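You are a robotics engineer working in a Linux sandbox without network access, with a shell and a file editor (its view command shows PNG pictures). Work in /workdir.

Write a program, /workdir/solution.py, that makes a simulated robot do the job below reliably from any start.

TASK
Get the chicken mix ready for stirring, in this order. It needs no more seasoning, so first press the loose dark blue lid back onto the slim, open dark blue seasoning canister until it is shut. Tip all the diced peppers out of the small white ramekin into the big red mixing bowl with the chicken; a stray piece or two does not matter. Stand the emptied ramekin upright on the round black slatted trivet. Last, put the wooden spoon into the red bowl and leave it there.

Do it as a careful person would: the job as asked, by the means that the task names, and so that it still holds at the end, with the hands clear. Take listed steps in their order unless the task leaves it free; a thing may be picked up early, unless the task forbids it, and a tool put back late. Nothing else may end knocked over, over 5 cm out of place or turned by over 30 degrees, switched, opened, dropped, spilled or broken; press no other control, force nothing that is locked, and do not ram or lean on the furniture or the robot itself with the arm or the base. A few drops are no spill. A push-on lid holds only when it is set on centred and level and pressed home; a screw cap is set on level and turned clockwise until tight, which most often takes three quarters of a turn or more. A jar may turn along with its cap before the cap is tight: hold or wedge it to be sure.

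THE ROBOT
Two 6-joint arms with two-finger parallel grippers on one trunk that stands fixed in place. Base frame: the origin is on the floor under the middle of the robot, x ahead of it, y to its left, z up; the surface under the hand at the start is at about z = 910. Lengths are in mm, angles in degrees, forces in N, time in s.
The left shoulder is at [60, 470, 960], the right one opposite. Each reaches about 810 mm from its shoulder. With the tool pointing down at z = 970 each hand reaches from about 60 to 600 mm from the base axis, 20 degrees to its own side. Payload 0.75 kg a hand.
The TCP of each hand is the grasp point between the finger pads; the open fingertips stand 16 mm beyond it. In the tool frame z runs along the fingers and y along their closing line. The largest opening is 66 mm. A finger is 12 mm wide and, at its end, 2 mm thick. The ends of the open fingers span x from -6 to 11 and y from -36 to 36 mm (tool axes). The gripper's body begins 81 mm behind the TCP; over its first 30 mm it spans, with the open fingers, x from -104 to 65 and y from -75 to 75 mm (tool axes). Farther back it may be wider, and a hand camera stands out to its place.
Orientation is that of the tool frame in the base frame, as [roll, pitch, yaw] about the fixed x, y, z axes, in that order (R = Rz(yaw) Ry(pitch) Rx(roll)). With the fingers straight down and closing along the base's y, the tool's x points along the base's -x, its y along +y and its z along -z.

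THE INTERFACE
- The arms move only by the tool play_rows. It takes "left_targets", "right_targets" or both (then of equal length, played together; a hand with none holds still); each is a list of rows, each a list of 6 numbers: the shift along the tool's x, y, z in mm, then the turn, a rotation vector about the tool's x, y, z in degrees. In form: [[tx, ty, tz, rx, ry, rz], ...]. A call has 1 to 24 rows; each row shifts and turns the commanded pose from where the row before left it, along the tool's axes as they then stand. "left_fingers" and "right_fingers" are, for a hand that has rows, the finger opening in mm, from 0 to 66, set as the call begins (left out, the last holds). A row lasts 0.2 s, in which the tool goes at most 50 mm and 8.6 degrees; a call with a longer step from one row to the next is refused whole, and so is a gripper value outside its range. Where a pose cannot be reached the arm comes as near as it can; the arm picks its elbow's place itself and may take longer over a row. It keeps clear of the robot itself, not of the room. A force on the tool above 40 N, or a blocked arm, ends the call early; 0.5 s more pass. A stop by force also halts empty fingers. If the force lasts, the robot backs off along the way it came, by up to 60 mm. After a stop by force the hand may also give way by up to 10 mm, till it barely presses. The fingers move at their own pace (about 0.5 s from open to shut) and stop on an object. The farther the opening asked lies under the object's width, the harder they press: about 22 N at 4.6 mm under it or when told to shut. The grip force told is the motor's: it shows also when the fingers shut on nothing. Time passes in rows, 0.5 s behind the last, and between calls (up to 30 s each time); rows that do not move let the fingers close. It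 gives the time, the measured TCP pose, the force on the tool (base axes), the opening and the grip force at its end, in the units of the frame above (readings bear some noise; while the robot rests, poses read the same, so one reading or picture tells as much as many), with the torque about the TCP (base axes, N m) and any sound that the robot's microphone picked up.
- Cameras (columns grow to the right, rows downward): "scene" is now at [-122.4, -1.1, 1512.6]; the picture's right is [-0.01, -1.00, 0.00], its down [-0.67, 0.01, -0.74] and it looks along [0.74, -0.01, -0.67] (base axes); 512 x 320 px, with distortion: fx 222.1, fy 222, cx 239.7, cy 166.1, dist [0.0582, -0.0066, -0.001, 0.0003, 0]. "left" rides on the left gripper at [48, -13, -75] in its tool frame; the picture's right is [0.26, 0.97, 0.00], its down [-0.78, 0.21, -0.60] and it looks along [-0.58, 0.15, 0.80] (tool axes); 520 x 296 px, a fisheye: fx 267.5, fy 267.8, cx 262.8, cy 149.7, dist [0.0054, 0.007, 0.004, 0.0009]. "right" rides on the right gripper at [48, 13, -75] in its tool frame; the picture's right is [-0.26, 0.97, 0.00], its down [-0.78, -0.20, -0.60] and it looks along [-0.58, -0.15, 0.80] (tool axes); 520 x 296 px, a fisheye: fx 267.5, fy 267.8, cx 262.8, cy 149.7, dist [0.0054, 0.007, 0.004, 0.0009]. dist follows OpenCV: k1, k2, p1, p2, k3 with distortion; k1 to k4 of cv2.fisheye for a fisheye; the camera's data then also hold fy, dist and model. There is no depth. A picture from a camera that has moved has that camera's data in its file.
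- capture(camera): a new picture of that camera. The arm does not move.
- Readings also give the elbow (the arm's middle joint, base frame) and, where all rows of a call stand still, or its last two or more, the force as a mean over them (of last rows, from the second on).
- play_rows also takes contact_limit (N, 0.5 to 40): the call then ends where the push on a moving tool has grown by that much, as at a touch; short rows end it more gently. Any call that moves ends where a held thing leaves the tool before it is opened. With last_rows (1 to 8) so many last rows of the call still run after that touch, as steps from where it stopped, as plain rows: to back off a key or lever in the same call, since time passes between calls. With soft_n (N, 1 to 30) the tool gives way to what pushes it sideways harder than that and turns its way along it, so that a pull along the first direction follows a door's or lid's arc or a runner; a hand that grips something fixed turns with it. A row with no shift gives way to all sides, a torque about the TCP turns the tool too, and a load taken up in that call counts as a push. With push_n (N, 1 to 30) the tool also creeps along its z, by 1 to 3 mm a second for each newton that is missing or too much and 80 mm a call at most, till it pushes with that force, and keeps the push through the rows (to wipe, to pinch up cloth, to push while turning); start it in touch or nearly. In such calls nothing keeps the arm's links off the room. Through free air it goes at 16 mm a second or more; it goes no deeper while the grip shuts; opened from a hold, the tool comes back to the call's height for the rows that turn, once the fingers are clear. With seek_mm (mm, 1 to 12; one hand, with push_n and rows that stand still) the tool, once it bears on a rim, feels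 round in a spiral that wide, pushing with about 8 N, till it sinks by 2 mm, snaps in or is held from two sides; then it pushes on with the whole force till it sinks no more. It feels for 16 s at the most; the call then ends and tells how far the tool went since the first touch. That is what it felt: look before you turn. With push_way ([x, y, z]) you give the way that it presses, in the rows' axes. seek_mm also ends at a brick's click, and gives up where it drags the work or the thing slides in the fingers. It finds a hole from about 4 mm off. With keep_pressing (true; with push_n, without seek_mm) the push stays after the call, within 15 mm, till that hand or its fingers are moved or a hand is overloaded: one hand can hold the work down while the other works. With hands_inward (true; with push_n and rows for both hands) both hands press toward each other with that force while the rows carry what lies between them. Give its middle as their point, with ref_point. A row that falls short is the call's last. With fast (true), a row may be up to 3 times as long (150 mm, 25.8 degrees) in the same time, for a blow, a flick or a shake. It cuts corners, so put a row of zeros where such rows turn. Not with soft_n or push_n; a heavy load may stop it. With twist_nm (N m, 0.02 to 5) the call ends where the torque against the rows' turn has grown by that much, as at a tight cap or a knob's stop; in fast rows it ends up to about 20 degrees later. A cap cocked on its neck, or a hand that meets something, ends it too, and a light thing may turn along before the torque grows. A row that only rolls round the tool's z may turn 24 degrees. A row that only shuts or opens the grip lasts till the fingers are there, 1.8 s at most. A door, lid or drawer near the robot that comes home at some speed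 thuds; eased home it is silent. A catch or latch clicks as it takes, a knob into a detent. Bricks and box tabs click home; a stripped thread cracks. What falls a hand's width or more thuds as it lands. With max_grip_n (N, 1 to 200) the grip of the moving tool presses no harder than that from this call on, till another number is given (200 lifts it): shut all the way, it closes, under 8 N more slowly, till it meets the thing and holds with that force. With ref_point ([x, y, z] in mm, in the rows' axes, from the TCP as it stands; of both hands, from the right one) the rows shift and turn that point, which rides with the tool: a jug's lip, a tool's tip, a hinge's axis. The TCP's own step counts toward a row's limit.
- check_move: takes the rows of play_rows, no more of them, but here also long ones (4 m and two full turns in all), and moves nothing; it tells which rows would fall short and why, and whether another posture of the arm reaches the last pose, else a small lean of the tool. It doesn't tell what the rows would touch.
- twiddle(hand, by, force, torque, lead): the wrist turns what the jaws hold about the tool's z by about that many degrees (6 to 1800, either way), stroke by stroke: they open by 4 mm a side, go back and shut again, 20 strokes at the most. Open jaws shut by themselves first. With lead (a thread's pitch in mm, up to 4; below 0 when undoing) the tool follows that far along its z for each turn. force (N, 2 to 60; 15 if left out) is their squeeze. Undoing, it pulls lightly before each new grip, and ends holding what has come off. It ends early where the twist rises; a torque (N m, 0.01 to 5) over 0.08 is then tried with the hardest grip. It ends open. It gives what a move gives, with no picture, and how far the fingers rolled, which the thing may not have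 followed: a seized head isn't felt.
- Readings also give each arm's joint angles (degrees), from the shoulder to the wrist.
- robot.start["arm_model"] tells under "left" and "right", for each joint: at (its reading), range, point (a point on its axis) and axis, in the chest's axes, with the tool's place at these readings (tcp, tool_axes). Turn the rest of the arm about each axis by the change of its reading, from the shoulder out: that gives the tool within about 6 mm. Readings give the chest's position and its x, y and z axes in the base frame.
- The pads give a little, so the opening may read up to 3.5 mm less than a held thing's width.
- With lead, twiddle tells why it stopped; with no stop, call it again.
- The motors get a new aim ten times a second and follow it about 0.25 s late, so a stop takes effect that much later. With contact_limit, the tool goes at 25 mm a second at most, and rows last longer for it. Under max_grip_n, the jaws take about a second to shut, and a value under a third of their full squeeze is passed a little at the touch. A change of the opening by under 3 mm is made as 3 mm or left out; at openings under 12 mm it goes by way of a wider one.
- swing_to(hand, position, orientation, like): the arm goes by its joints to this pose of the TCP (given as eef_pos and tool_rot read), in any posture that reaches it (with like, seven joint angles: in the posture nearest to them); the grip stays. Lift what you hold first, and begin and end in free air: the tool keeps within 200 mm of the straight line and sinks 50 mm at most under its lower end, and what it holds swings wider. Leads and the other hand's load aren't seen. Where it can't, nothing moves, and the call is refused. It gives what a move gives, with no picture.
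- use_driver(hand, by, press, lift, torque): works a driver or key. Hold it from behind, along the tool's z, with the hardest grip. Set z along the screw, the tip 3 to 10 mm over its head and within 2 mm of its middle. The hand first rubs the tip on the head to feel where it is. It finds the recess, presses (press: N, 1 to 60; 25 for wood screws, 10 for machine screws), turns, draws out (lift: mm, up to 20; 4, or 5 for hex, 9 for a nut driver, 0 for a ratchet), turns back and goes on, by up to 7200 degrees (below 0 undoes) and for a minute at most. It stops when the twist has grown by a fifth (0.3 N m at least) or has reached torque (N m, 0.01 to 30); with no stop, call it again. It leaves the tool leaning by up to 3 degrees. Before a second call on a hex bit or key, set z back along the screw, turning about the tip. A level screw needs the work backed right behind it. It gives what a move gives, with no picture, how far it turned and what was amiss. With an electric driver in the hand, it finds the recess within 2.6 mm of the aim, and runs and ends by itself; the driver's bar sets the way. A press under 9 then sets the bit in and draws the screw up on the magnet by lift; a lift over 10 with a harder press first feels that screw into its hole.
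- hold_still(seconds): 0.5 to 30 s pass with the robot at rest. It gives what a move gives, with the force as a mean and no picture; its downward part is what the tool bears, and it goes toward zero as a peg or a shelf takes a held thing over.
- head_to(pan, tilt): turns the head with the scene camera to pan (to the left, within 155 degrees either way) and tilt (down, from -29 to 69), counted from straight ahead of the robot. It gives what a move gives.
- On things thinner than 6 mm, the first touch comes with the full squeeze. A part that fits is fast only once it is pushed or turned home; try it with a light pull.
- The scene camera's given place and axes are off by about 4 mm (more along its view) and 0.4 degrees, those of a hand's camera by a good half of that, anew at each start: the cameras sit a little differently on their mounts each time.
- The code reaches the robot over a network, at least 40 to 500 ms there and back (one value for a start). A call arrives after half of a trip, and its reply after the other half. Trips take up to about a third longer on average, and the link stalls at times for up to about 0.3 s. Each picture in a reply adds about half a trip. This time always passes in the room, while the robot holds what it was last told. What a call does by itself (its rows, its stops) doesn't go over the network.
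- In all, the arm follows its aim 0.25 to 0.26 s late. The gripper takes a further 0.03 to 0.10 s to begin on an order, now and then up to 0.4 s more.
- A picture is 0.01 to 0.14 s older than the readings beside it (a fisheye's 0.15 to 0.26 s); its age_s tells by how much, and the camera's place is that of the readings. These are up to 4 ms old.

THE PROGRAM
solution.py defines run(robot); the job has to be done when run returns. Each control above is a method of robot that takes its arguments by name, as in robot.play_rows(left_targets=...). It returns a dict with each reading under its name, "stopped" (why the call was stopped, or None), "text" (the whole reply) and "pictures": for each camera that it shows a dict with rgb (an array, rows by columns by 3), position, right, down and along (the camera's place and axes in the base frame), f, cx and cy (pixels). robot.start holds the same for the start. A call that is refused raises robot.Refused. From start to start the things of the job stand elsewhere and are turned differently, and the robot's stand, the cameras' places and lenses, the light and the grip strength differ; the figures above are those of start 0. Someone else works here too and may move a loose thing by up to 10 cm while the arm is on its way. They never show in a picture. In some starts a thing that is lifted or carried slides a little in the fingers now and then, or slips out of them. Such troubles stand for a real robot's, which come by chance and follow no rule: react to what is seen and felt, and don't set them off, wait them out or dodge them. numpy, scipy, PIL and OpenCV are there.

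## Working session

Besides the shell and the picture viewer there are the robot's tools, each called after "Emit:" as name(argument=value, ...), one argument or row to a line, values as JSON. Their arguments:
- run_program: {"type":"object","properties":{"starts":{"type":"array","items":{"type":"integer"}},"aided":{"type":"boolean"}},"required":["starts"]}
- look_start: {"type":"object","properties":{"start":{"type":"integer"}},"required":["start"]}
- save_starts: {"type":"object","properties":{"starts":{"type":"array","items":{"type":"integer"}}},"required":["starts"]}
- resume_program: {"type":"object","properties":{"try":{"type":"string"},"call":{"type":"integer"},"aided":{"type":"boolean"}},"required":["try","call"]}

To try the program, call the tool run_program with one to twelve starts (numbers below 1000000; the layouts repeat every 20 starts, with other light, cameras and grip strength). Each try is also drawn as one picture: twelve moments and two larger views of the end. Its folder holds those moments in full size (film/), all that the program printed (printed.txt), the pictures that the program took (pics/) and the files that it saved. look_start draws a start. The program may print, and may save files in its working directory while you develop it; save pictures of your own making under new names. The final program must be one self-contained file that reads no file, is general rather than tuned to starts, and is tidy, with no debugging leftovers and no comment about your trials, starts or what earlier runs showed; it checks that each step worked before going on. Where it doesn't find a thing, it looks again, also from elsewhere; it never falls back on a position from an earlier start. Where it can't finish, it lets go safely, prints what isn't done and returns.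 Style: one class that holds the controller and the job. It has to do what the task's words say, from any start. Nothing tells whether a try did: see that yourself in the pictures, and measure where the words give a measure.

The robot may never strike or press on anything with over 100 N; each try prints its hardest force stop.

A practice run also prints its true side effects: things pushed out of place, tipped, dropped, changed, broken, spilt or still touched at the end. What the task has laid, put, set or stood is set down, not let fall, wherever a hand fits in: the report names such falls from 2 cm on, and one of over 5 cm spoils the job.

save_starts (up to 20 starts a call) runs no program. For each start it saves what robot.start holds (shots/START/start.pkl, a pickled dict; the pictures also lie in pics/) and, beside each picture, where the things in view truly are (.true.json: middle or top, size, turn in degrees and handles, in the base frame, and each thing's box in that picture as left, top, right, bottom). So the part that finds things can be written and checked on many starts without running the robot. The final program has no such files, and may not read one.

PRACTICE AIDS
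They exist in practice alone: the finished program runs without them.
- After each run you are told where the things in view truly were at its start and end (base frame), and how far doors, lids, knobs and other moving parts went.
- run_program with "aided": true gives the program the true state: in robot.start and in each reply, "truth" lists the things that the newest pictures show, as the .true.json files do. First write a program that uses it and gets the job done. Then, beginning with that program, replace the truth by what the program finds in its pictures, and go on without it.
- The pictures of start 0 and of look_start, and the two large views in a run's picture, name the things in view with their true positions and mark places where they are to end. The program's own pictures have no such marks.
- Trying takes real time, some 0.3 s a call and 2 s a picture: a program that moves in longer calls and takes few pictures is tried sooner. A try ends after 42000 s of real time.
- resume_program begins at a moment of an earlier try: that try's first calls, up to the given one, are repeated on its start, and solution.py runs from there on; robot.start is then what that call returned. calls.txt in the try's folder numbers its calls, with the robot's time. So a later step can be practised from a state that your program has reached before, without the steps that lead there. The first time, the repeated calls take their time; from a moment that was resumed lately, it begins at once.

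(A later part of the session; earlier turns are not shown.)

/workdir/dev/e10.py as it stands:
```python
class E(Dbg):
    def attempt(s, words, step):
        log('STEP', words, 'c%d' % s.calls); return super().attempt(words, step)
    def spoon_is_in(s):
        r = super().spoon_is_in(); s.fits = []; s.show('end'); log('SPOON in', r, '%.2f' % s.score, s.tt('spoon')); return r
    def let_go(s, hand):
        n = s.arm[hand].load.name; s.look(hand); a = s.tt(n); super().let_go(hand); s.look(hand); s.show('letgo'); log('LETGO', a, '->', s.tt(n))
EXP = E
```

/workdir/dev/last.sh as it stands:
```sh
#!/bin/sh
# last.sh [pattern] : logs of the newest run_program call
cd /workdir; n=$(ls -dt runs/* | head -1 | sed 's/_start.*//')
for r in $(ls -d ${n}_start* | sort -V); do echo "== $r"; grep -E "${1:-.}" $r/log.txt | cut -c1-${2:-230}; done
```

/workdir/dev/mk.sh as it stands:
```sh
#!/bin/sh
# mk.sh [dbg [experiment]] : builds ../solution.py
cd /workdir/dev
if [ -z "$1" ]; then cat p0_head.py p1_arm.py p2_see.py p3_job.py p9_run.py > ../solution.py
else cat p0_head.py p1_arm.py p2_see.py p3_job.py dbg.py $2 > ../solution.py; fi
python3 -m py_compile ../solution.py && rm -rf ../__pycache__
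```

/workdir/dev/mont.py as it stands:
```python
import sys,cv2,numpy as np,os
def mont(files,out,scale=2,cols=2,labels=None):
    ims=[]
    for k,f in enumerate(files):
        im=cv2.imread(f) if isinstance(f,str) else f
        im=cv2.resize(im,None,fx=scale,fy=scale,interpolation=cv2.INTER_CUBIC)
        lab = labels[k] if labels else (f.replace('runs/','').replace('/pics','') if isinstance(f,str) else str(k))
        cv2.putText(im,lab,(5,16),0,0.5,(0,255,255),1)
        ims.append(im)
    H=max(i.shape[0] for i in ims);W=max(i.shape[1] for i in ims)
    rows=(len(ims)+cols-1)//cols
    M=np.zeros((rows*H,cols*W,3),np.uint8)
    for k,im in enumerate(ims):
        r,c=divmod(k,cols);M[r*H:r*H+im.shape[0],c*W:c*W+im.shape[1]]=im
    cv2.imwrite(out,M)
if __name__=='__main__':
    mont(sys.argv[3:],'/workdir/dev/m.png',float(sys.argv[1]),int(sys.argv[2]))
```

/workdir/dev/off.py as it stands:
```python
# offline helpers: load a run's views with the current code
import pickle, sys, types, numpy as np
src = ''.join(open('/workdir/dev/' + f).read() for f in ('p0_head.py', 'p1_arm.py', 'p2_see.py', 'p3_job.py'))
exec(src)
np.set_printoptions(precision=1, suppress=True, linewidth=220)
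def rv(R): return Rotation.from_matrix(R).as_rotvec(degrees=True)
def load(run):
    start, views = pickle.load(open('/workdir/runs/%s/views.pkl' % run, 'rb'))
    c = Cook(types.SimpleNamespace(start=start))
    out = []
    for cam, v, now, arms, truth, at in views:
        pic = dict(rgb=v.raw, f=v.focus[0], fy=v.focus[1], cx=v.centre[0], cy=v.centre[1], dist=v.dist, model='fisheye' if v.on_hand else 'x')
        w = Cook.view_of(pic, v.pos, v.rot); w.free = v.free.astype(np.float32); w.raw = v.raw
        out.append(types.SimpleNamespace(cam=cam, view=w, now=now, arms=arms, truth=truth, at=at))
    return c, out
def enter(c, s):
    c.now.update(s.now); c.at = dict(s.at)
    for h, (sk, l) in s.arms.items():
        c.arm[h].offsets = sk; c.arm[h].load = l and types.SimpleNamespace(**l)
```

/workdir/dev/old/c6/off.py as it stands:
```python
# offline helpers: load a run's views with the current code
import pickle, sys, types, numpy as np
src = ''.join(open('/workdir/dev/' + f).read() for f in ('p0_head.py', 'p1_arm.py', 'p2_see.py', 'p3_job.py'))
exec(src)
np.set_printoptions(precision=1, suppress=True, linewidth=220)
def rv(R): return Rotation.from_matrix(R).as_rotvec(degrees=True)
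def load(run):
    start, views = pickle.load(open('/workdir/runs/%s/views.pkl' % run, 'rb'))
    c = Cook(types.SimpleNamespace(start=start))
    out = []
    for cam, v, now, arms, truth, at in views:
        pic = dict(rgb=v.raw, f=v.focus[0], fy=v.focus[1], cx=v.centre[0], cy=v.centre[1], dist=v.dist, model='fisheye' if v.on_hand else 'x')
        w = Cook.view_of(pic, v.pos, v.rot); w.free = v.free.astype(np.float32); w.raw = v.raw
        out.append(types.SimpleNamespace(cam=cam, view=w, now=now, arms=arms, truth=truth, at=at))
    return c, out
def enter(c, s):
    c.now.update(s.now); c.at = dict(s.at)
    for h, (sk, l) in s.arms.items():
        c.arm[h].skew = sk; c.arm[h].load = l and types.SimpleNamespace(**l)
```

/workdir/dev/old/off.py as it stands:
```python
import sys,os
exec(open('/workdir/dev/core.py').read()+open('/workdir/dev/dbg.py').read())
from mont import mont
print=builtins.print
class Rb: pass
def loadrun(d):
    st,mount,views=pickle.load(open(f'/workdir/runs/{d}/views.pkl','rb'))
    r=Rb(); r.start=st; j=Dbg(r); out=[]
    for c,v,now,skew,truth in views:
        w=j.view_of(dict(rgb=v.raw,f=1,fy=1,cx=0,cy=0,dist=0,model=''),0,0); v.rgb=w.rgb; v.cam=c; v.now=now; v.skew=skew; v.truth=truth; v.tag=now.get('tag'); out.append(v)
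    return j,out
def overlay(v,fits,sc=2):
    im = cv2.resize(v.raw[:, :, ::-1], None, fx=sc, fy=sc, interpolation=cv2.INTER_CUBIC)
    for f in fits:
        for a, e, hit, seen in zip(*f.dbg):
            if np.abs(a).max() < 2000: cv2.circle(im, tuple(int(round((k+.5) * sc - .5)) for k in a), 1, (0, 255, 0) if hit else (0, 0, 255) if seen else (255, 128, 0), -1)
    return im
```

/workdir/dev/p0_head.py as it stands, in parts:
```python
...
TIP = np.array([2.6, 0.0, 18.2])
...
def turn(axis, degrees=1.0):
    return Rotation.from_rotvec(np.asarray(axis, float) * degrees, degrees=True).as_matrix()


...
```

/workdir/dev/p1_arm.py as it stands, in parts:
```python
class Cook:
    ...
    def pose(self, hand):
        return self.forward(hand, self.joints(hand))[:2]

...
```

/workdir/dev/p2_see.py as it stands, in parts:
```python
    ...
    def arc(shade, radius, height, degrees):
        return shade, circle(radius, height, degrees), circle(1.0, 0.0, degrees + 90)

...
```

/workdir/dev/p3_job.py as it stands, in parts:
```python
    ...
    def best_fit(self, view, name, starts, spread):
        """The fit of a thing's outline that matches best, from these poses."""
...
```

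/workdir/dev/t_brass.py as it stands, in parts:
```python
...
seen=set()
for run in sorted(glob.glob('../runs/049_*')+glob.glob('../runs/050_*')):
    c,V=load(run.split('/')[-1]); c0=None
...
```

Emit:
run_program(
  starts=[8,15,16,3,4,5,6,7],
  aided=true,
)

```text
start 8: the program ran to its end; ended at 46 s after 26 calls; force stops 0; side effects: none; picture: runs/053_start8/film.png
truly, at the start (base frame, mm): seasoning canister middle [400.0, -280.0, 965.0], turned -90.0 degrees; ramekin middle [360.0, 190.0, 939.0], turned -90.0 degrees; mixing bowl middle [400.0, -50.0, 966.0], turned -90.0 degrees; trivet middle [340.0, 360.0, 919.0], turned -90.0 degrees; wooden spoon middle [537.0, -345.0, 922.0], turned -89.0 degrees; canister lid middle [340.0, -380.0, 914.0], turned -90.0 degrees; spoon rest middle [537.0, -335.0, 917.0], turned -89.0 degrees; top worktop unit drawer middle [458.0, 370.0, 780.0], slid to 0.0 (shut 0.0, open 475.0)
truly, at the end (base frame, mm): seasoning canister middle [400.0, -280.0, 965.0], turned -90.0 degrees; ramekin middle [360.0, 190.0, 939.0], turned -90.0 degrees; mixing bowl middle [400.0, -50.0, 966.0], turned -90.0 degrees; trivet middle [340.0, 360.0, 919.0], turned -90.0 degrees; wooden spoon middle [537.0, -345.0, 922.0], turned -89.0 degrees; canister lid middle [236.0, -235.0, 914.0], turned -83.0 degrees; spoon rest middle [537.0, -335.0, 917.0], turned -89.0 degrees; top worktop unit drawer middle [458.0, 370.0, 780.0], slid to 0.0 (shut 0.0, open 475.0)
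truly, parts that move: top worktop unit drawer slides from 0 (shut) to 475 (open) mm: 0 at the start, 0 to 0 on the way, 0 at the end; right pan cupboard door turns from 0 (shut) to 108 (open) degrees: 0 at the start, 0 to 0 on the way, 0 at the end

start 15: the program ran to its end; ended at 36 s after 26 calls; force stops 0; side effects: none; picture: runs/053_start15/film.png
truly, at the start (base frame, mm): seasoning canister middle [500.0, -180.0, 965.0], turned -90.0 degrees; ramekin middle [460.0, 290.0, 939.0], turned -90.0 degrees; mixing bowl middle [500.0, 50.0, 966.0], turned -90.0 degrees; trivet middle [440.0, 460.0, 919.0], turned -90.0 degrees; wooden spoon middle [637.0, -245.0, 922.0], turned -89.0 degrees; canister lid middle [440.0, -280.0, 914.0], turned -90.0 degrees
truly, at the end (base frame, mm): seasoning canister middle [500.0, -180.0, 965.0], turned -90.0 degrees; ramekin middle [460.0, 290.0, 939.0], turned -90.0 degrees; mixing bowl middle [500.0, 50.0, 966.0], turned -90.0 degrees; trivet middle [440.0, 460.0, 919.0], turned -90.0 degrees; wooden spoon middle [637.0, -245.0, 922.0], turned -89.0 degrees; canister lid middle [336.0, -200.0, 914.0], turned -84.0 degrees
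truly, parts that move: right pan cupboard door turns from 0 (shut) to 108 (open) degrees: 0 at the start, 0 to 0 on the way, 0 at the end

start 16: the program ran to its end; ended at 35 s after 26 calls; force stops 0; side effects: none; picture: runs/053_start16/film.png
truly, at the start (base frame, mm): seasoning canister middle [450.0, -280.0, 965.0], turned -90.0 degrees; ramekin middle [410.0, 190.0, 939.0], turned -90.0 degrees; mixing bowl middle [450.0, -50.0, 966.0], turned -90.0 degrees; trivet middle [390.0, 360.0, 919.0], turned -90.0 degrees; wooden spoon middle [587.0, -345.0, 922.0], turned -89.0 degrees; canister lid middle [390.0, -380.0, 914.0], turned -90.0 degrees; spoon rest middle [587.0, -335.0, 917.0], turned -89.0 degrees; top worktop unit drawer middle [508.0, 370.0, 780.0], slid to 0.0 (shut 0.0, open 475.0)
truly, at the end (base frame, mm): seasoning canister middle [450.0, -280.0, 965.0], turned -90.0 degrees; ramekin middle [410.0, 190.0, 939.0], turned -90.0 degrees; mixing bowl middle [450.0, -50.0, 966.0], turned -90.0 degrees; trivet middle [390.0, 360.0, 919.0], turned -90.0 degrees; wooden spoon middle [587.0, -345.0, 922.0], turned -89.0 degrees; canister lid middle [282.0, -226.0, 914.0], turned -82.0 degrees; spoon rest middle [587.0, -335.0, 917.0], turned -89.0 degrees; top worktop unit drawer middle [508.0, 370.0, 780.0], slid to 0.0 (shut 0.0, open 475.0)
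truly, parts that move: top worktop unit drawer slides from 0 (shut) to 475 (open) mm: 0 at the start, 0 to 0 on the way, 0 at the end; right pan cupboard door turns from 0 (shut) to 108 (open) degrees: 0 at the start, 0 to 0 on the way, 0 at the end; left pan cupboard door turns from 0 (shut) to 108 (open) degrees: 0 at the start, 0 to 0 on the way, 0 at the end

start 3: the program ran to its end; ended at 39 s after 28 calls; force stops 0; side effects: none; picture: runs/053_start3/film.png
truly, at the start (base frame, mm): seasoning canister middle [400.0, -280.0, 965.0], turned -90.0 degrees; ramekin middle [360.0, 190.0, 939.0], turned -90.0 degrees; mixing bowl middle [400.0, -50.0, 966.0], turned -90.0 degrees; trivet middle [340.0, 360.0, 919.0], turned -90.0 degrees; wooden spoon middle [537.0, -345.0, 922.0], turned -89.0 degrees; canister lid middle [340.0, -380.0, 914.0], turned -90.0 degrees; spoon rest middle [537.0, -335.0, 917.0], turned -89.0 degrees; top worktop unit drawer middle [458.0, 370.0, 780.0], slid to 0.0 (shut 0.0, open 475.0)
truly, at the end (base frame, mm): seasoning canister middle [400.0, -280.0, 965.0], turned -90.0 degrees; ramekin middle [360.0, 190.0, 939.0], turned -90.0 degrees; mixing bowl middle [400.0, -50.0, 966.0], turned -90.0 degrees; trivet middle [340.0, 360.0, 919.0], turned -90.0 degrees; wooden spoon middle [537.0, -345.0, 922.0], turned -89.0 degrees; canister lid middle [236.0, -237.0, 914.0], turned -82.0 degrees; spoon rest middle [537.0, -335.0, 917.0], turned -89.0 degrees; top worktop unit drawer middle [458.0, 370.0, 780.0], slid to 0.0 (shut 0.0, open 475.0); chip bowl middle [580.0, -750.0, 953.0], turned -90.0 degrees
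truly, parts that move: top worktop unit drawer slides from 0 (shut) to 475 (open) mm: 0 at the start, 0 to 0 on the way, 0 at the end; right pan cupboard door turns from 0 (shut) to 108 (open) degrees: 0 at the start, 0 to 0 on the way, 0 at the end; left pan cupboard door turns from 0 (shut) to 108 (open) degrees: 0 at the start, 0 to 0 on the way, 0 at the end

start 4: the program ran to its end; ended at 43 s after 26 calls; force stops 0; side effects: none; picture: runs/053_start4/film.png
truly, at the start (base frame, mm): seasoning canister middle [400.0, -280.0, 965.0], turned -90.0 degrees; ramekin middle [360.0, 190.0, 939.0], turned -90.0 degrees; mixing bowl middle [400.0, -50.0, 966.0], turned -90.0 degrees; trivet middle [340.0, 360.0, 919.0], turned -90.0 degrees; wooden spoon middle [537.0, -345.0, 922.0], turned -89.0 degrees; canister lid middle [340.0, -380.0, 914.0], turned -90.0 degrees; spoon rest middle [537.0, -335.0, 917.0], turned -89.0 degrees; top worktop unit drawer middle [458.0, 370.0, 780.0], slid to 0.0 (shut 0.0, open 475.0)
truly, at the end (base frame, mm): seasoning canister middle [400.0, -280.0, 965.0], turned -90.0 degrees; ramekin middle [360.0, 190.0, 939.0], turned -90.0 degrees; mixing bowl middle [400.0, -50.0, 966.0], turned -90.0 degrees; trivet middle [340.0, 360.0, 919.0], turned -90.0 degrees; wooden spoon middle [537.0, -345.0, 922.0], turned -89.0 degrees; canister lid middle [234.0, -215.0, 914.0], turned -91.0 degrees; spoon rest middle [537.0, -335.0, 917.0], turned -89.0 degrees; top worktop unit drawer middle [458.0, 370.0, 780.0], slid to 0.0 (shut 0.0, open 475.0)
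truly, parts that move: top worktop unit drawer slides from 0 (shut) to 475 (open) mm: 0 at the start, 0 to 0 on the way, 0 at the end; right pan cupboard door turns from 0 (shut) to 108 (open) degrees: 0 at the start, 0 to 0 on the way, 0 at the end; left pan cupboard door turns from 0 (shut) to 108 (open) degrees: 0 at the start, 0 to 0 on the way, 0 at the end

start 5: the program ran to its end; ended at 39 s after 26 calls; force stops 0; side effects: none; picture: runs/053_start5/film.png
truly, at the start (base frame, mm): seasoning canister middle [400.0, -230.0, 965.0], turned -90.0 degrees; ramekin middle [360.0, 240.0, 939.0], turned -90.0 degrees; mixing bowl middle [400.0, 0.0, 966.0], turned -90.0 degrees; trivet middle [340.0, 410.0, 919.0], turned -90.0 degrees; wooden spoon middle [537.0, -295.0, 922.0], turned -89.0 degrees; canister lid middle [340.0, -330.0, 914.0], turned -90.0 degrees; spoon rest middle [537.0, -285.0, 917.0], turned -89.0 degrees; top worktop unit drawer middle [458.0, 420.0, 780.0], slid to 0.0 (shut 0.0, open 475.0); chip bowl middle [580.0, -700.0, 953.0], turned -90.0 degrees
truly, at the end (base frame, mm): seasoning canister middle [400.0, -230.0, 965.0], turned -90.0 degrees; ramekin middle [360.0, 240.0, 939.0], turned -90.0 degrees; mixing bowl middle [400.0, 0.0, 966.0], turned -90.0 degrees; trivet middle [340.0, 410.0, 919.0], turned -90.0 degrees; wooden spoon middle [537.0, -295.0, 922.0], turned -89.0 degrees; canister lid middle [235.0, -195.0, 914.0], turned -84.0 degrees; spoon rest middle [537.0, -285.0, 917.0], turned -89.0 degrees; top worktop unit drawer middle [458.0, 420.0, 780.0], slid to 0.0 (shut 0.0, open 475.0); chip bowl middle [580.0, -700.0, 953.0], turned -90.0 degrees
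truly, parts that move: top worktop unit drawer slides from 0 (shut) to 475 (open) mm: 0 at the start, 0 to 0 on the way, 0 at the end; right pan cupboard door turns from 0 (shut) to 108 (open) degrees: 0 at the start, 0 to 0 on the way, 0 at the end

start 6: the program ran to its end; ended at 37 s after 26 calls; force stops 0; side effects: none; picture: runs/053_start6/film.png
truly, at the start (base frame, mm): seasoning canister middle [400.0, -280.0, 965.0], turned -90.0 degrees; ramekin middle [360.0, 190.0, 939.0], turned -90.0 degrees; mixing bowl middle [400.0, -50.0, 966.0], turned -90.0 degrees; trivet middle [340.0, 360.0, 919.0], turned -90.0 degrees; wooden spoon middle [537.0, -345.0, 922.0], turned -89.0 degrees; canister lid middle [340.0, -380.0, 914.0], turned -90.0 degrees; spoon rest middle [537.0, -335.0, 917.0], turned -89.0 degrees; top worktop unit drawer middle [458.0, 370.0, 780.0], slid to 0.0 (shut 0.0, open 475.0)
truly, at the end (base frame, mm): seasoning canister middle [400.0, -280.0, 965.0], turned -90.0 degrees; ramekin middle [360.0, 190.0, 939.0], turned -90.0 degrees; mixing bowl middle [400.0, -50.0, 966.0], turned -90.0 degrees; trivet middle [340.0, 360.0, 919.0], turned -90.0 degrees; wooden spoon middle [537.0, -345.0, 922.0], turned -89.0 degrees; canister lid middle [239.0, -239.0, 914.0], turned -84.0 degrees; spoon rest middle [537.0, -335.0, 917.0], turned -89.0 degrees; top worktop unit drawer middle [458.0, 370.0, 780.0], slid to 0.0 (shut 0.0, open 475.0); chip bowl middle [580.0, -750.0, 953.0], turned -90.0 degrees
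truly, parts that move: top worktop unit drawer slides from 0 (shut) to 475 (open) mm: 0 at the start, 0 to 0 on the way, 0 at the end; right pan cupboard door turns from 0 (shut) to 108 (open) degrees: 0 at the start, 0 to 0 on the way, 0 at the end

start 7: the program ran to its end; ended at 46 s after 26 calls; force stops 0; side effects: none; picture: runs/053_start7/film.png
truly, at the start (base frame, mm): seasoning canister middle [400.0, -280.0, 965.0], turned -90.0 degrees; ramekin middle [360.0, 190.0, 939.0], turned -90.0 degrees; mixing bowl middle [400.0, -50.0, 966.0], turned -90.0 degrees; trivet middle [340.0, 360.0, 919.0], turned -90.0 degrees; wooden spoon middle [537.0, -345.0, 922.0], turned -89.0 degrees; canister lid middle [340.0, -380.0, 914.0], turned -90.0 degrees; spoon rest middle [537.0, -335.0, 917.0], turned -89.0 degrees; top worktop unit drawer middle [458.0, 370.0, 780.0], slid to 0.0 (shut 0.0, open 475.0)
truly, at the end (base frame, mm): seasoning canister middle [400.0, -280.0, 965.0], turned -90.0 degrees; ramekin middle [360.0, 190.0, 939.0], turned -90.0 degrees; mixing bowl middle [400.0, -50.0, 966.0], turned -90.0 degrees; trivet middle [340.0, 360.0, 919.0], turned -90.0 degrees; wooden spoon middle [537.0, -345.0, 922.0], turned -89.0 degrees; canister lid middle [235.0, -229.0, 914.0], turned -88.0 degrees; spoon rest middle [537.0, -335.0, 917.0], turned -89.0 degrees; top worktop unit drawer middle [458.0, 370.0, 780.0], slid to 0.0 (shut 0.0, open 475.0); chip bowl middle [580.0, -750.0, 953.0], turned -90.0 degrees
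truly, parts that move: top worktop unit drawer slides from 0 (shut) to 475 (open) mm: 0 at the start, 0 to 0 on the way, 0 at the end; right pan cupboard door turns from 0 (shut) to 108 (open) degrees: 0 at the start, 0 to 0 on the way, 0 at the end; left pan cupboard door turns from 0 (shut) to 108 (open) degrees: 0 at the start, 0 to 0 on the way, 0 at the end
```

```bash
cd /workdir; tail -14 runs/053_start8/log.txt | cut -c1-200
```

```text
    self.put_lid_on()
    ~~~~~~~~~~~~~~~^^
  File "solution.py", line 735, in put_lid_on
    self.take_lid(hand)
    ~~~~~~~~~~~~~^^^^^^
  File "solution.py", line 799, in take_lid
    _, q = self.choose(hand, [(0, None, [at(75, 35, 0), at(20, 0, 0)])])
           ~~~~~~~~~~~^^^^^^^^^^^^^^^^^^^^^^^^^^^^^^^^^^^^^^^^^^^^^^^^^^
  File "solution.py", line 1247, in choose
    c, q = super().choose(hand, *a, **k); log(' choose', c if np.isscalar(c) or len(c) == 4 else '', q.round()); return c, q
                                                                                ~~~^^^
TypeError: object of type 'NoneType' has no len()

END t=44 calls 26 lid [236.0, -235.0, 914.0] tilt 0 yaw -83.0 canister [400.0, -280.0, 965.0] tilt 0 yaw -90.0 ramekin [360.0, 190.0, 939.0] tilt 0 yaw -90.0 bowl [400.0, -50.0, 966.0] tilt 0 yaw -90.
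```

```bash
cd /workdir/dev; sed -i "s/c if np.isscalar(c) or len(c) == 4 else ''/c if np.isscalar(c) or (isinstance(c, tuple) and len(c) == 4) else ''/" dbg.py; ./mk.sh dbg e10.py
```

```text
(no output)
```

Emit:
run_program(
  starts=[8],
  aided=true,
)

```text
start 8: the program ran to its end; ended at 344 s after 208 calls; force stops 0; side effects: none; picture: runs/054_start8/film.png
truly, at the start (base frame, mm): seasoning canister middle [400.0, -280.0, 965.0], turned -90.0 degrees; ramekin middle [360.0, 190.0, 939.0], turned -90.0 degrees; mixing bowl middle [400.0, -50.0, 966.0], turned -90.0 degrees; trivet middle [340.0, 360.0, 919.0], turned -90.0 degrees; wooden spoon middle [537.0, -345.0, 922.0], turned -89.0 degrees; canister lid middle [340.0, -380.0, 914.0], turned -90.0 degrees; spoon rest middle [537.0, -335.0, 917.0], turned -89.0 degrees; top worktop unit drawer middle [458.0, 370.0, 780.0], slid to 0.0 (shut 0.0, open 475.0)
truly, at the end (base frame, mm): seasoning canister middle [411.0, -281.0, 965.0], turned -91.0 degrees; ramekin middle [342.0, 373.0, 957.0], turned -153.0 degrees; mixing bowl middle [399.0, -50.0, 966.0], turned -91.0 degrees; trivet middle [340.0, 360.0, 919.0], turned -90.0 degrees; wooden spoon middle [402.0, 33.0, 1011.0], turned -92.0 degrees; canister lid middle [411.0, -281.0, 1018.0], turned -79.0 degrees; spoon rest middle [538.0, -335.0, 917.0], turned -89.0 degrees; top worktop unit drawer middle [458.0, 370.0, 780.0], slid to 0.0 (shut 0.0, open 475.0)
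truly, parts that move: top worktop unit drawer slides from 0 (shut) to 475 (open) mm: 0 at the start, 0 to 0 on the way, 0 at the end; right pan cupboard door turns from 0 (shut) to 108 (open) degrees: 0 at the start, 0 to 0 on the way, 0 at the end; left pan cupboard door turns from 0 (shut) to 108 (open) degrees: 0 at the start, 0 to 0 on the way, 0 at the end; second worktop unit drawer slides from 0 (shut) to 475 (open) mm: 0 at the start, 0 to 0 on the way, 0 at the end
could not tip the peppers into the bowl: stopped in row 5 (left hand): the held thing left the tool; the commanded pose is now the measured one
done
```

```bash
cd /workdir/dev; ./last.sh 'LID|STOP|PRINT|STEP|LETGO|SPOON|lower|choose \(|inside|upside|Error|END| load' 210
```

```text
== runs/054_start8
STEP shut the canister c0
 inside 122.5 true 120.0 [ 347.5 -375.6  910. ] score 0.90 match 1.00
 choose (1, array([-84.5, 145.6,   0. ]), np.float64(-83.88766026486198), 0) [ 19.  -9. 114.   0.  75. 102.]
 inside 39.7 true 38.0 [ 263.7 -235.1  910. ] score 0.87 match 1.00
 choose (1, array([-22.7,   5.1,   0. ]), np.float64(-12.735093995483481), 24) [ 71. -13. 121. -25.  71.  92.]
 inside 17.7 true 16.0 [ 241.7 -229.9  910. ] score 0.86 match 1.00
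 upside down False
 load v11 lid [-5.   0.9 43. ] tilt [ 2.1 -1.7] at [ 280.7 -228.1  965.1] w 5.8 g 29.1 match 0.92/1 | true lid [281.0, -234.0, 963.0] tilt 2 yaw -82.0 canister [400.0, -280.0, 965.0] tilt 0 yaw -90.0
 load v12 lid [-5.1  0.8 43.3] tilt [ 0.2 -0.4] at [ 382.5 -273.8 1085. ] w 5.8 g 29.2 match 0.98/1 | true lid [381.0, -281.0, 1081.0] tilt 1 yaw -70.0 canister [400.0, -280.0, 965.0] tilt 0 yaw -90.0
 load v13 lid [-5.1  0.8 43.2] tilt [ 0.  -0.3] at [ 370.6 -274.1 1087.5] w 5.8 g 28.8 match 1.00/1 | true lid [368.0, -279.0, 1083.0] tilt 0 yaw -69.0 canister [400.0, -280.0, 965.0] tilt 0 yaw -90.0
 load v14 lid [-5.  -1.9 43.4] tilt [ 4.4 -0.9] at [ 393.2 -275.8 1050.5] w 5.7 g 29.1 match 0.94/1 | true lid [390.0, -280.0, 1046.0] tilt 5 yaw -70.0 canister [400.0, -280.0, 965.0] tilt 0 yaw -90.0
 load v15 lid [-5.2 -2.3 43.3] tilt [ 0.9 -0.8] at [ 392.  -276.1 1027.4] w 5.7 g 28.5 match 1.00/1 | true lid [390.0, -281.0, 1025.0] tilt 1 yaw -70.0 canister [400.0, -280.0, 965.0] tilt 0 yaw -90.0
LETGO lid [389.0, -281.0, 1025.0] tilt 1 yaw -70.0 -> lid [389.0, -282.0, 1022.0] tilt 10 yaw -70.0
LID down v18 c53 err [ 5.6 -1.9] match 0.50 score 0.78 lid-can -12,-2,57 t10 high 9 can 401,-280
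LID down v19 c70 err [ 2.6 -3.8] match 0.35 score 0.86 lid-can 0,0,55 t0 high 180 can 412,-281
LID high None
STEP tip the peppers into the bowl c87
 load v25 ramekin [ 1.9 45.2  4.7] tilt [-6.8 -1.9] at [362.3 201.  970.4] w 6.1 g 29.3 match 1.00/1 | true ramekin [363.0, 194.0, 944.0] tilt 7 yaw -90.0 
   STOP 105 play_rows stopped in row 5 (left hand): the held thing left the tool; the commanded pose is now the 
PRINT could not tip the peppers into the bowl: stopped in row 5 (left hand): the held thing left the tool; the commanded pose is now the measured one
LETGO ramekin [374.0, 202.0, 939.0] tilt 0 yaw -86.0 -> ramekin [374.0, 202.0, 939.0] tilt 0 yaw -86.0
 load v31 ramekin [ 2.1 45.1  3.9] tilt [-6.  -2.3] at [371.  212.5 970.1] w 5.8 g 28.6 match 1.00/1 | true ramekin [375.0, 208.0, 944.0] tilt 7 yaw -87.0 
 load v34 ramekin [-0.9 44.9  6.2] tilt [-11.5   0.3] at [ 391.7  -24.2 1099.6] w 6.0 g 29.0 match 1.00/2 | true ramekin [396.0, -29.0, 1073.0] tilt 12 yaw -107.0 
 load v35 ramekin [-0.9 44.9  6.2] tilt [-3.3 40.1] at [ 392.   -28.  1116.1] w 5.0 g 28.4 match 0.29/10 | true ramekin [394.0, -49.0, 1136.0] tilt 136 yaw -31.0 
 load v36 ramekin [-0.9 44.9  6.2] tilt [-3.3 40.1] at [ 392.   -28.  1116.1] w 5.0 g 28.4 match 0.27/10 | true ramekin [394.0, -49.0, 1136.0] tilt 136 yaw -31.0 
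STEP stand the ramekin on the trivet c138
 load v37 ramekin [-0.9 44.9  6.2] tilt [-11.3   0.5] at [ 392.   -26.1 1099.6] w 5.0 g 28.9 match 0.47/10 | true ramekin [391.0, -34.0, 1081.0] tilt 6 yaw -105.0 
 load v40 ramekin [-0.9 44.9  6.2] tilt [-0.1 -0.1] at [ 343.9  375.  1010.7] w 5.0 g 28.7 match 0.50/10 | true ramekin [343.0, 372.0, 990.0] tilt 11 yaw -149.0 
 lower 9 calls, end [-0.5  0.1 -2.7] 16/-0.7/4 12/-0.9/3 8/-1.3/4 5/-1.1/0 2/-1.3/3 -1/-0.5/-0 -4/1.4/9 -7/4.1/16 -3/0.1/3
LETGO ramekin [342.0, 371.0, 964.0] tilt 12 yaw -149.0 -> ramekin [342.0, 373.0, 957.0] tilt 0 yaw -153.0
STEP put the spoon into the bowl c158
SPOON in False 0.00 spoon [537.0, -345.0, 922.0] tilt 0 yaw -89.0
 lower 8 calls, end [ 1.1  1.3 -3.3] 9/-0.4/7 5/1.2/2 3/-3.2/2 0/-0.5/-0 -3/-0.2/3 -6/2.4/15 -9/5.4/17 -3/0.2/1
 load v48 spoon [-89.4  -0.9  12.9] tilt [-1.3  4.3] at [ 539.  -457.3  940.7] w 9.9 g 29.1 match 0.77/10 | true spoon [535.0, -346.0, 949.0] tilt 3 yaw -89.0 
 load v49 spoon [-91.1  -1.1  14. ] tilt [-0.1  5.1] at [ 538.5 -459.2 1063.1] w 9.9 g 29.0 match 0.73/10 | true spoon [534.0, -347.0, 1073.0] tilt 3 yaw -88.0 
 load v52 spoon [-90.9  -1.4  14.3] tilt [  0.7 -19.1] at [ 381.5  -80.2 1037.3] w 9.9 g 28.9 match 0.81/10 | true spoon [381.0, 19.0, 1093.0] tilt 25 yaw -91.0 
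 lower 14 calls, end [  1.9   1.7 -16.1] 18/-3.3/-12 14/-2.9/11 8/-0.2/10 5/-0.3/11 2/-0.6/8 -1/-1.3/9 -4/-0.7/10 -7/-3.3/9 -10/-1.9/3 -13/0.5/7 -16/0.9/10 -19/2.8/12 -22/5.3/11 -17/0.5/0
LETGO spoon [404.0, 40.0, 1013.0] tilt 25 yaw -91.0 -> spoon [402.0, 36.0, 1012.0] tilt 24 yaw -92.0
SPOON in True 0.82 spoon [402.0, 33.0, 1011.0] tilt 24 yaw -92.0
PRINT done
END t=343 calls 208 lid [411.0, -281.0, 1018.0] tilt 0 yaw -79.0 canister [411.0, -281.0, 965.0] tilt 0 yaw -91.0 ramekin [342.0, 373.0, 957.0] tilt 0 yaw -153.0 bowl [399.0, -50.0, 966.0] tilt 0 yaw -91.0 triv
```

```bash
cd /workdir; R=runs/054_start8; python3 dev/mont.py 0.6 2 $R/d26_letgo.jpg $R/d27_letgo.jpg $R/d35_held.jpg $R/d37_held.jpg $R/d40_held.jpg $R/d19_down.jpg $R/d18_down.jpg $(ls $R/d*_end.jpg | tail -1) 2>&1 | tail -3; ls $R | grep jpg | tr '\n' ' '
```

```text
    im=cv2.resize(im,None,fx=scale,fy=scale,interpolation=cv2.INTER_CUBIC)
cv2.error: OpenCV(4.12.0) /io/opencv/modules/imgproc/src/resize.cpp:4208: error: (-215:Assertion failed) !ssize.empty() in function 'resize'

d02_lid.jpg d05_lid.jpg d08_lid.jpg d09_lid.jpg d10_lid.jpg d11_held.jpg d12_canister.jpg d12_held.jpg d13_canister.jpg d13_held.jpg d14_canister.jpg d14_held.jpg d15_held.jpg d17_letgo.jpg d18_down.jpg d19_down.jpg d23_ramekin.jpg d24_ramekin.jpg d25_held.jpg d27_letgo.jpg d29_ramekin.jpg d30_ramekin.jpg d31_held.jpg d34_held.jpg d35_held.jpg d36_held.jpg d37_held.jpg d40_held.jpg d42_letgo.jpg d43_ramekin.jpg d44_end.jpg d46_spoon.jpg d47_spoon.jpg d48_held.jpg d49_held.jpg d52_held.jpg d54_letgo.jpg d55_end.jpg 
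```

View /workdir/dev/m.png

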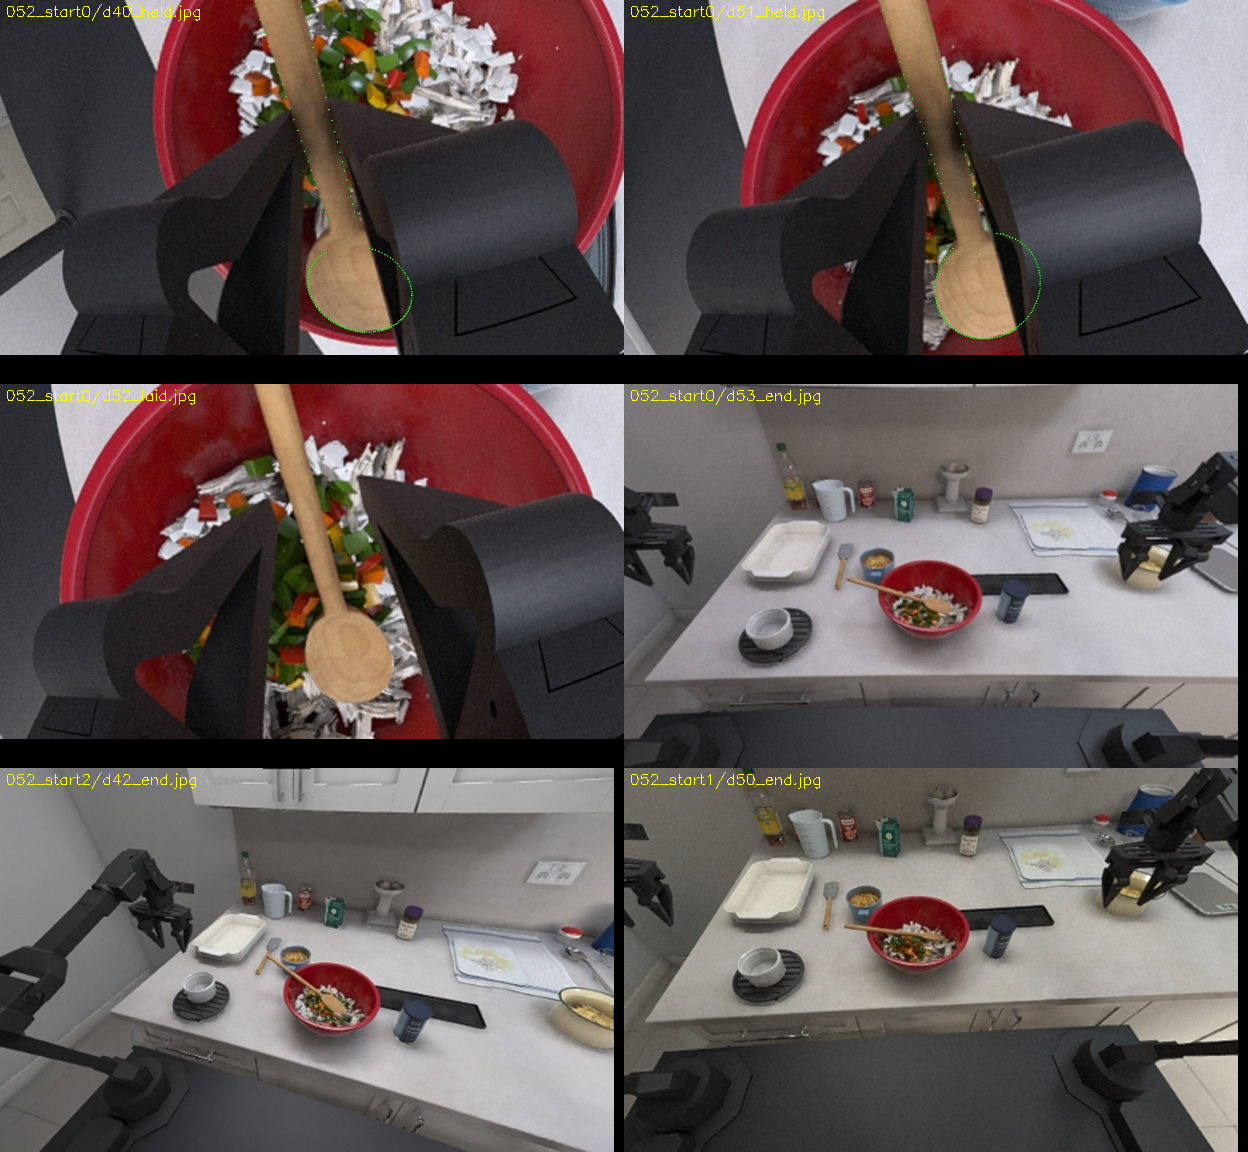

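```bash
cd /workdir; R=runs/054_start8; python3 dev/mont.py 0.55 2 $R/d27_letgo.jpg $R/d35_held.jpg $R/d37_held.jpg $R/d40_held.jpg $R/d19_down.jpg $R/d55_end.jpg
```

```text
(no output)
```

View /workdir/dev/m.png

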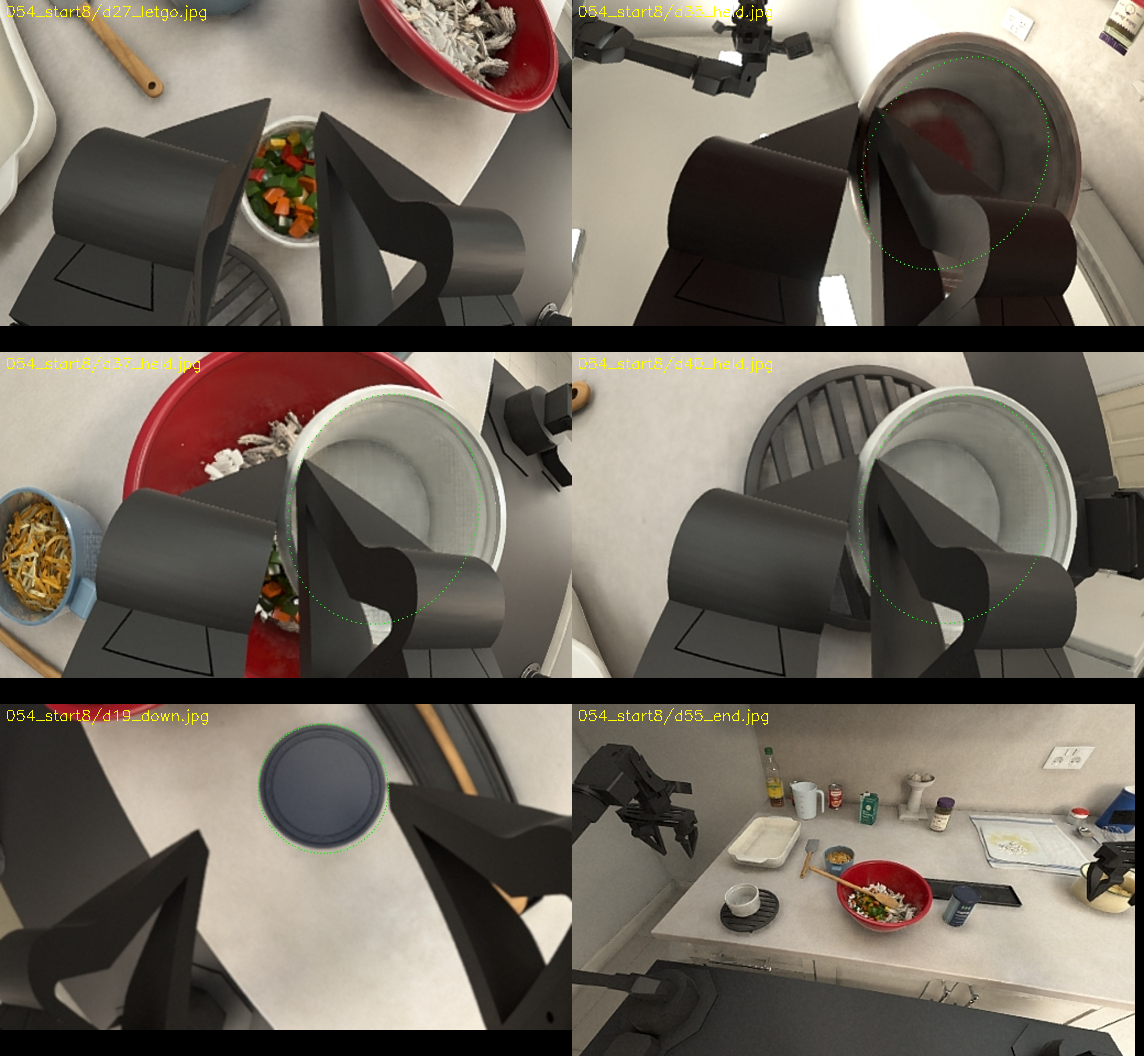

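```bash
cd /workdir/dev; grep -l "load v.* ramekin" ../runs/*/log.txt | tr '\n' ' ' | sed 's#../runs/##g; s#/log.txt##g'; cat > t_held.py <<'EOF'
exec(open('off.py').read())
import re
def variant(c, name):
    def outline(n, eye):
        around = np.arange(-180, 180, 3.0)
        inner = c.arc("darkness", 44.2, 0.0, around)
        sh, p, t = c.arc("darkness", R_OUT, Z_OUT, around)
        return {'in': [inner], 'both': [inner, (sh, p, -t)], 'out': [(sh, p, -t)]}[name]
    return outline
R_OUT, Z_OUT = 49.0, -2.0
res = {}
for r in sys.argv[1:]:
    try: c, V = load(r)
    except Exception as e: continue
    for i, s in enumerate(V):
        if s.cam != 'left' or not s.arms['left'][1]: continue
        enter(c, s); l = c.arm['left'].load; pos, rot = c.pose('left'); t = s.truth['ramekin']
        if t['tilt'] > 60: continue
        line = '%s v%d tilt %2d |' % (r, i, t['tilt'])
        for name, rocks in (('in', (0,)), ('in', (0, 12, -12)), ('both', (0, 12, -12))):
            c.outline = variant(c, name)
            swings = [rot @ turn(10 * Y, k) @ turn(X, a) for a in rocks for k in (0, 1, -1, 2, -2)]
            starts = [(pos + rot @ TIP + sw @ (l.pos - TIP), sw @ l.rot) for sw in swings]
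            f = c.best_fit(s.view, 'ramekin', starts, [3] * 5 + [0.01])
            tilt = np.degrees(np.arccos(f.rot[2, 2])); e = f.pos - 29 * f.rot[:, 2] - t['centre']
            line += ' m%.2f t%2.0f e%s |' % (f.match, tilt, ' '.join('%3.0f' % k for k in e))
        print(line)
EOF
python3 t_held.py 054_start8 052_start0 052_start1 052_start2
```

```text
026_start0 026_start1 052_start0 052_start1 052_start2 054_start8 054_start8 v25 tilt  7 | m1.00 t 7 e  3   9  -2 | m1.00 t 7 e  3   9  -2 | m0.76 t 6 e  3   5  -6 |
054_start8 v26 tilt  0 | m0.12 t14 e -6  -3  67 | m0.12 t14 e -6  -3  67 | m0.12 t10 e-17   9  76 |
054_start8 v31 tilt  7 | m1.00 t 7 e -1   6  -2 | m1.00 t 7 e -1   6  -2 | m0.70 t 5 e -1   3  -5 |
054_start8 v34 tilt 12 | m1.00 t12 e  2   5  -2 | m1.00 t12 e  2   5  -2 | m0.68 t11 e  1   5  -1 |
054_start8 v37 tilt  6 | m0.47 t17 e  9   1  -8 | m1.00 t 6 e  4   6   1 | m0.63 t 6 e  3   6   0 |
054_start8 v40 tilt 11 | m0.50 t12 e -2  -4  -7 | m1.00 t10 e -1   2   2 | m0.66 t13 e -4   2  -0 |
054_start8 v41 tilt 12 | m0.51 t 3 e  1  -1  -7 | m1.00 t11 e -1   2   1 | m0.79 t14 e -5   1  -2 |
052_start0 v22 tilt  8 | m0.96 t 9 e -1  -0   2 | m0.96 t 9 e -1  -0   2 | m0.69 t 8 e -1  -5  -3 |
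052_start0 v25 tilt 12 | m1.00 t13 e  1   5   3 | m1.00 t13 e  1   5   3 | m0.66 t16 e  2   5   3 |
052_start0 v28 tilt 11 | m1.00 t12 e  1   5   2 | m1.00 t12 e  1   5   2 | m0.81 t12 e  1   4   2 |
052_start0 v31 tilt  1 | m1.00 t 3 e  4  -1   7 | m1.00 t 3 e  4  -1   7 | m0.69 t 2 e  2  -2   4 |
052_start1 v30 tilt  9 | m0.96 t 9 e  2   4  -1 | m0.96 t 9 e  2   4  -1 | m0.67 t 8 e  2  -2  -7 |
052_start1 v33 tilt 12 | m1.00 t12 e  7   3  -0 | m1.00 t12 e  7   3  -0 | m0.66 t11 e  6   3   1 |
052_start1 v36 tilt  7 | m0.50 t18 e 12  -1  -5 | m1.00 t 8 e  7   3   2 | m0.40 t 8 e  9   2  -7 |
052_start1 v39 tilt  7 | m1.00 t 7 e  1   2   1 | m1.00 t 7 e  1   2   1 | m0.61 t 7 e  1   2   0 |
052_start2 v22 tilt  7 | m1.00 t 7 e  3   6  -2 | m1.00 t 7 e  3   6  -2 | m0.70 t 6 e  4   6  -2 |
052_start2 v25 tilt  7 | m1.00 t 7 e 13   8  -4 | m1.00 t 7 e 13   8  -4 | m0.74 t 6 e 15   8  -6 |
052_start2 v28 tilt 13 | m0.97 t15 e 15   7  -3 | m0.97 t15 e 15   7  -3 | m0.74 t14 e 17   7  -5 |
052_start2 v31 tilt  2 | m0.97 t 0 e -0  11   1 | m0.97 t 0 e -0  11   1 | m0.95 t 3 e  0  12  -0 |
```

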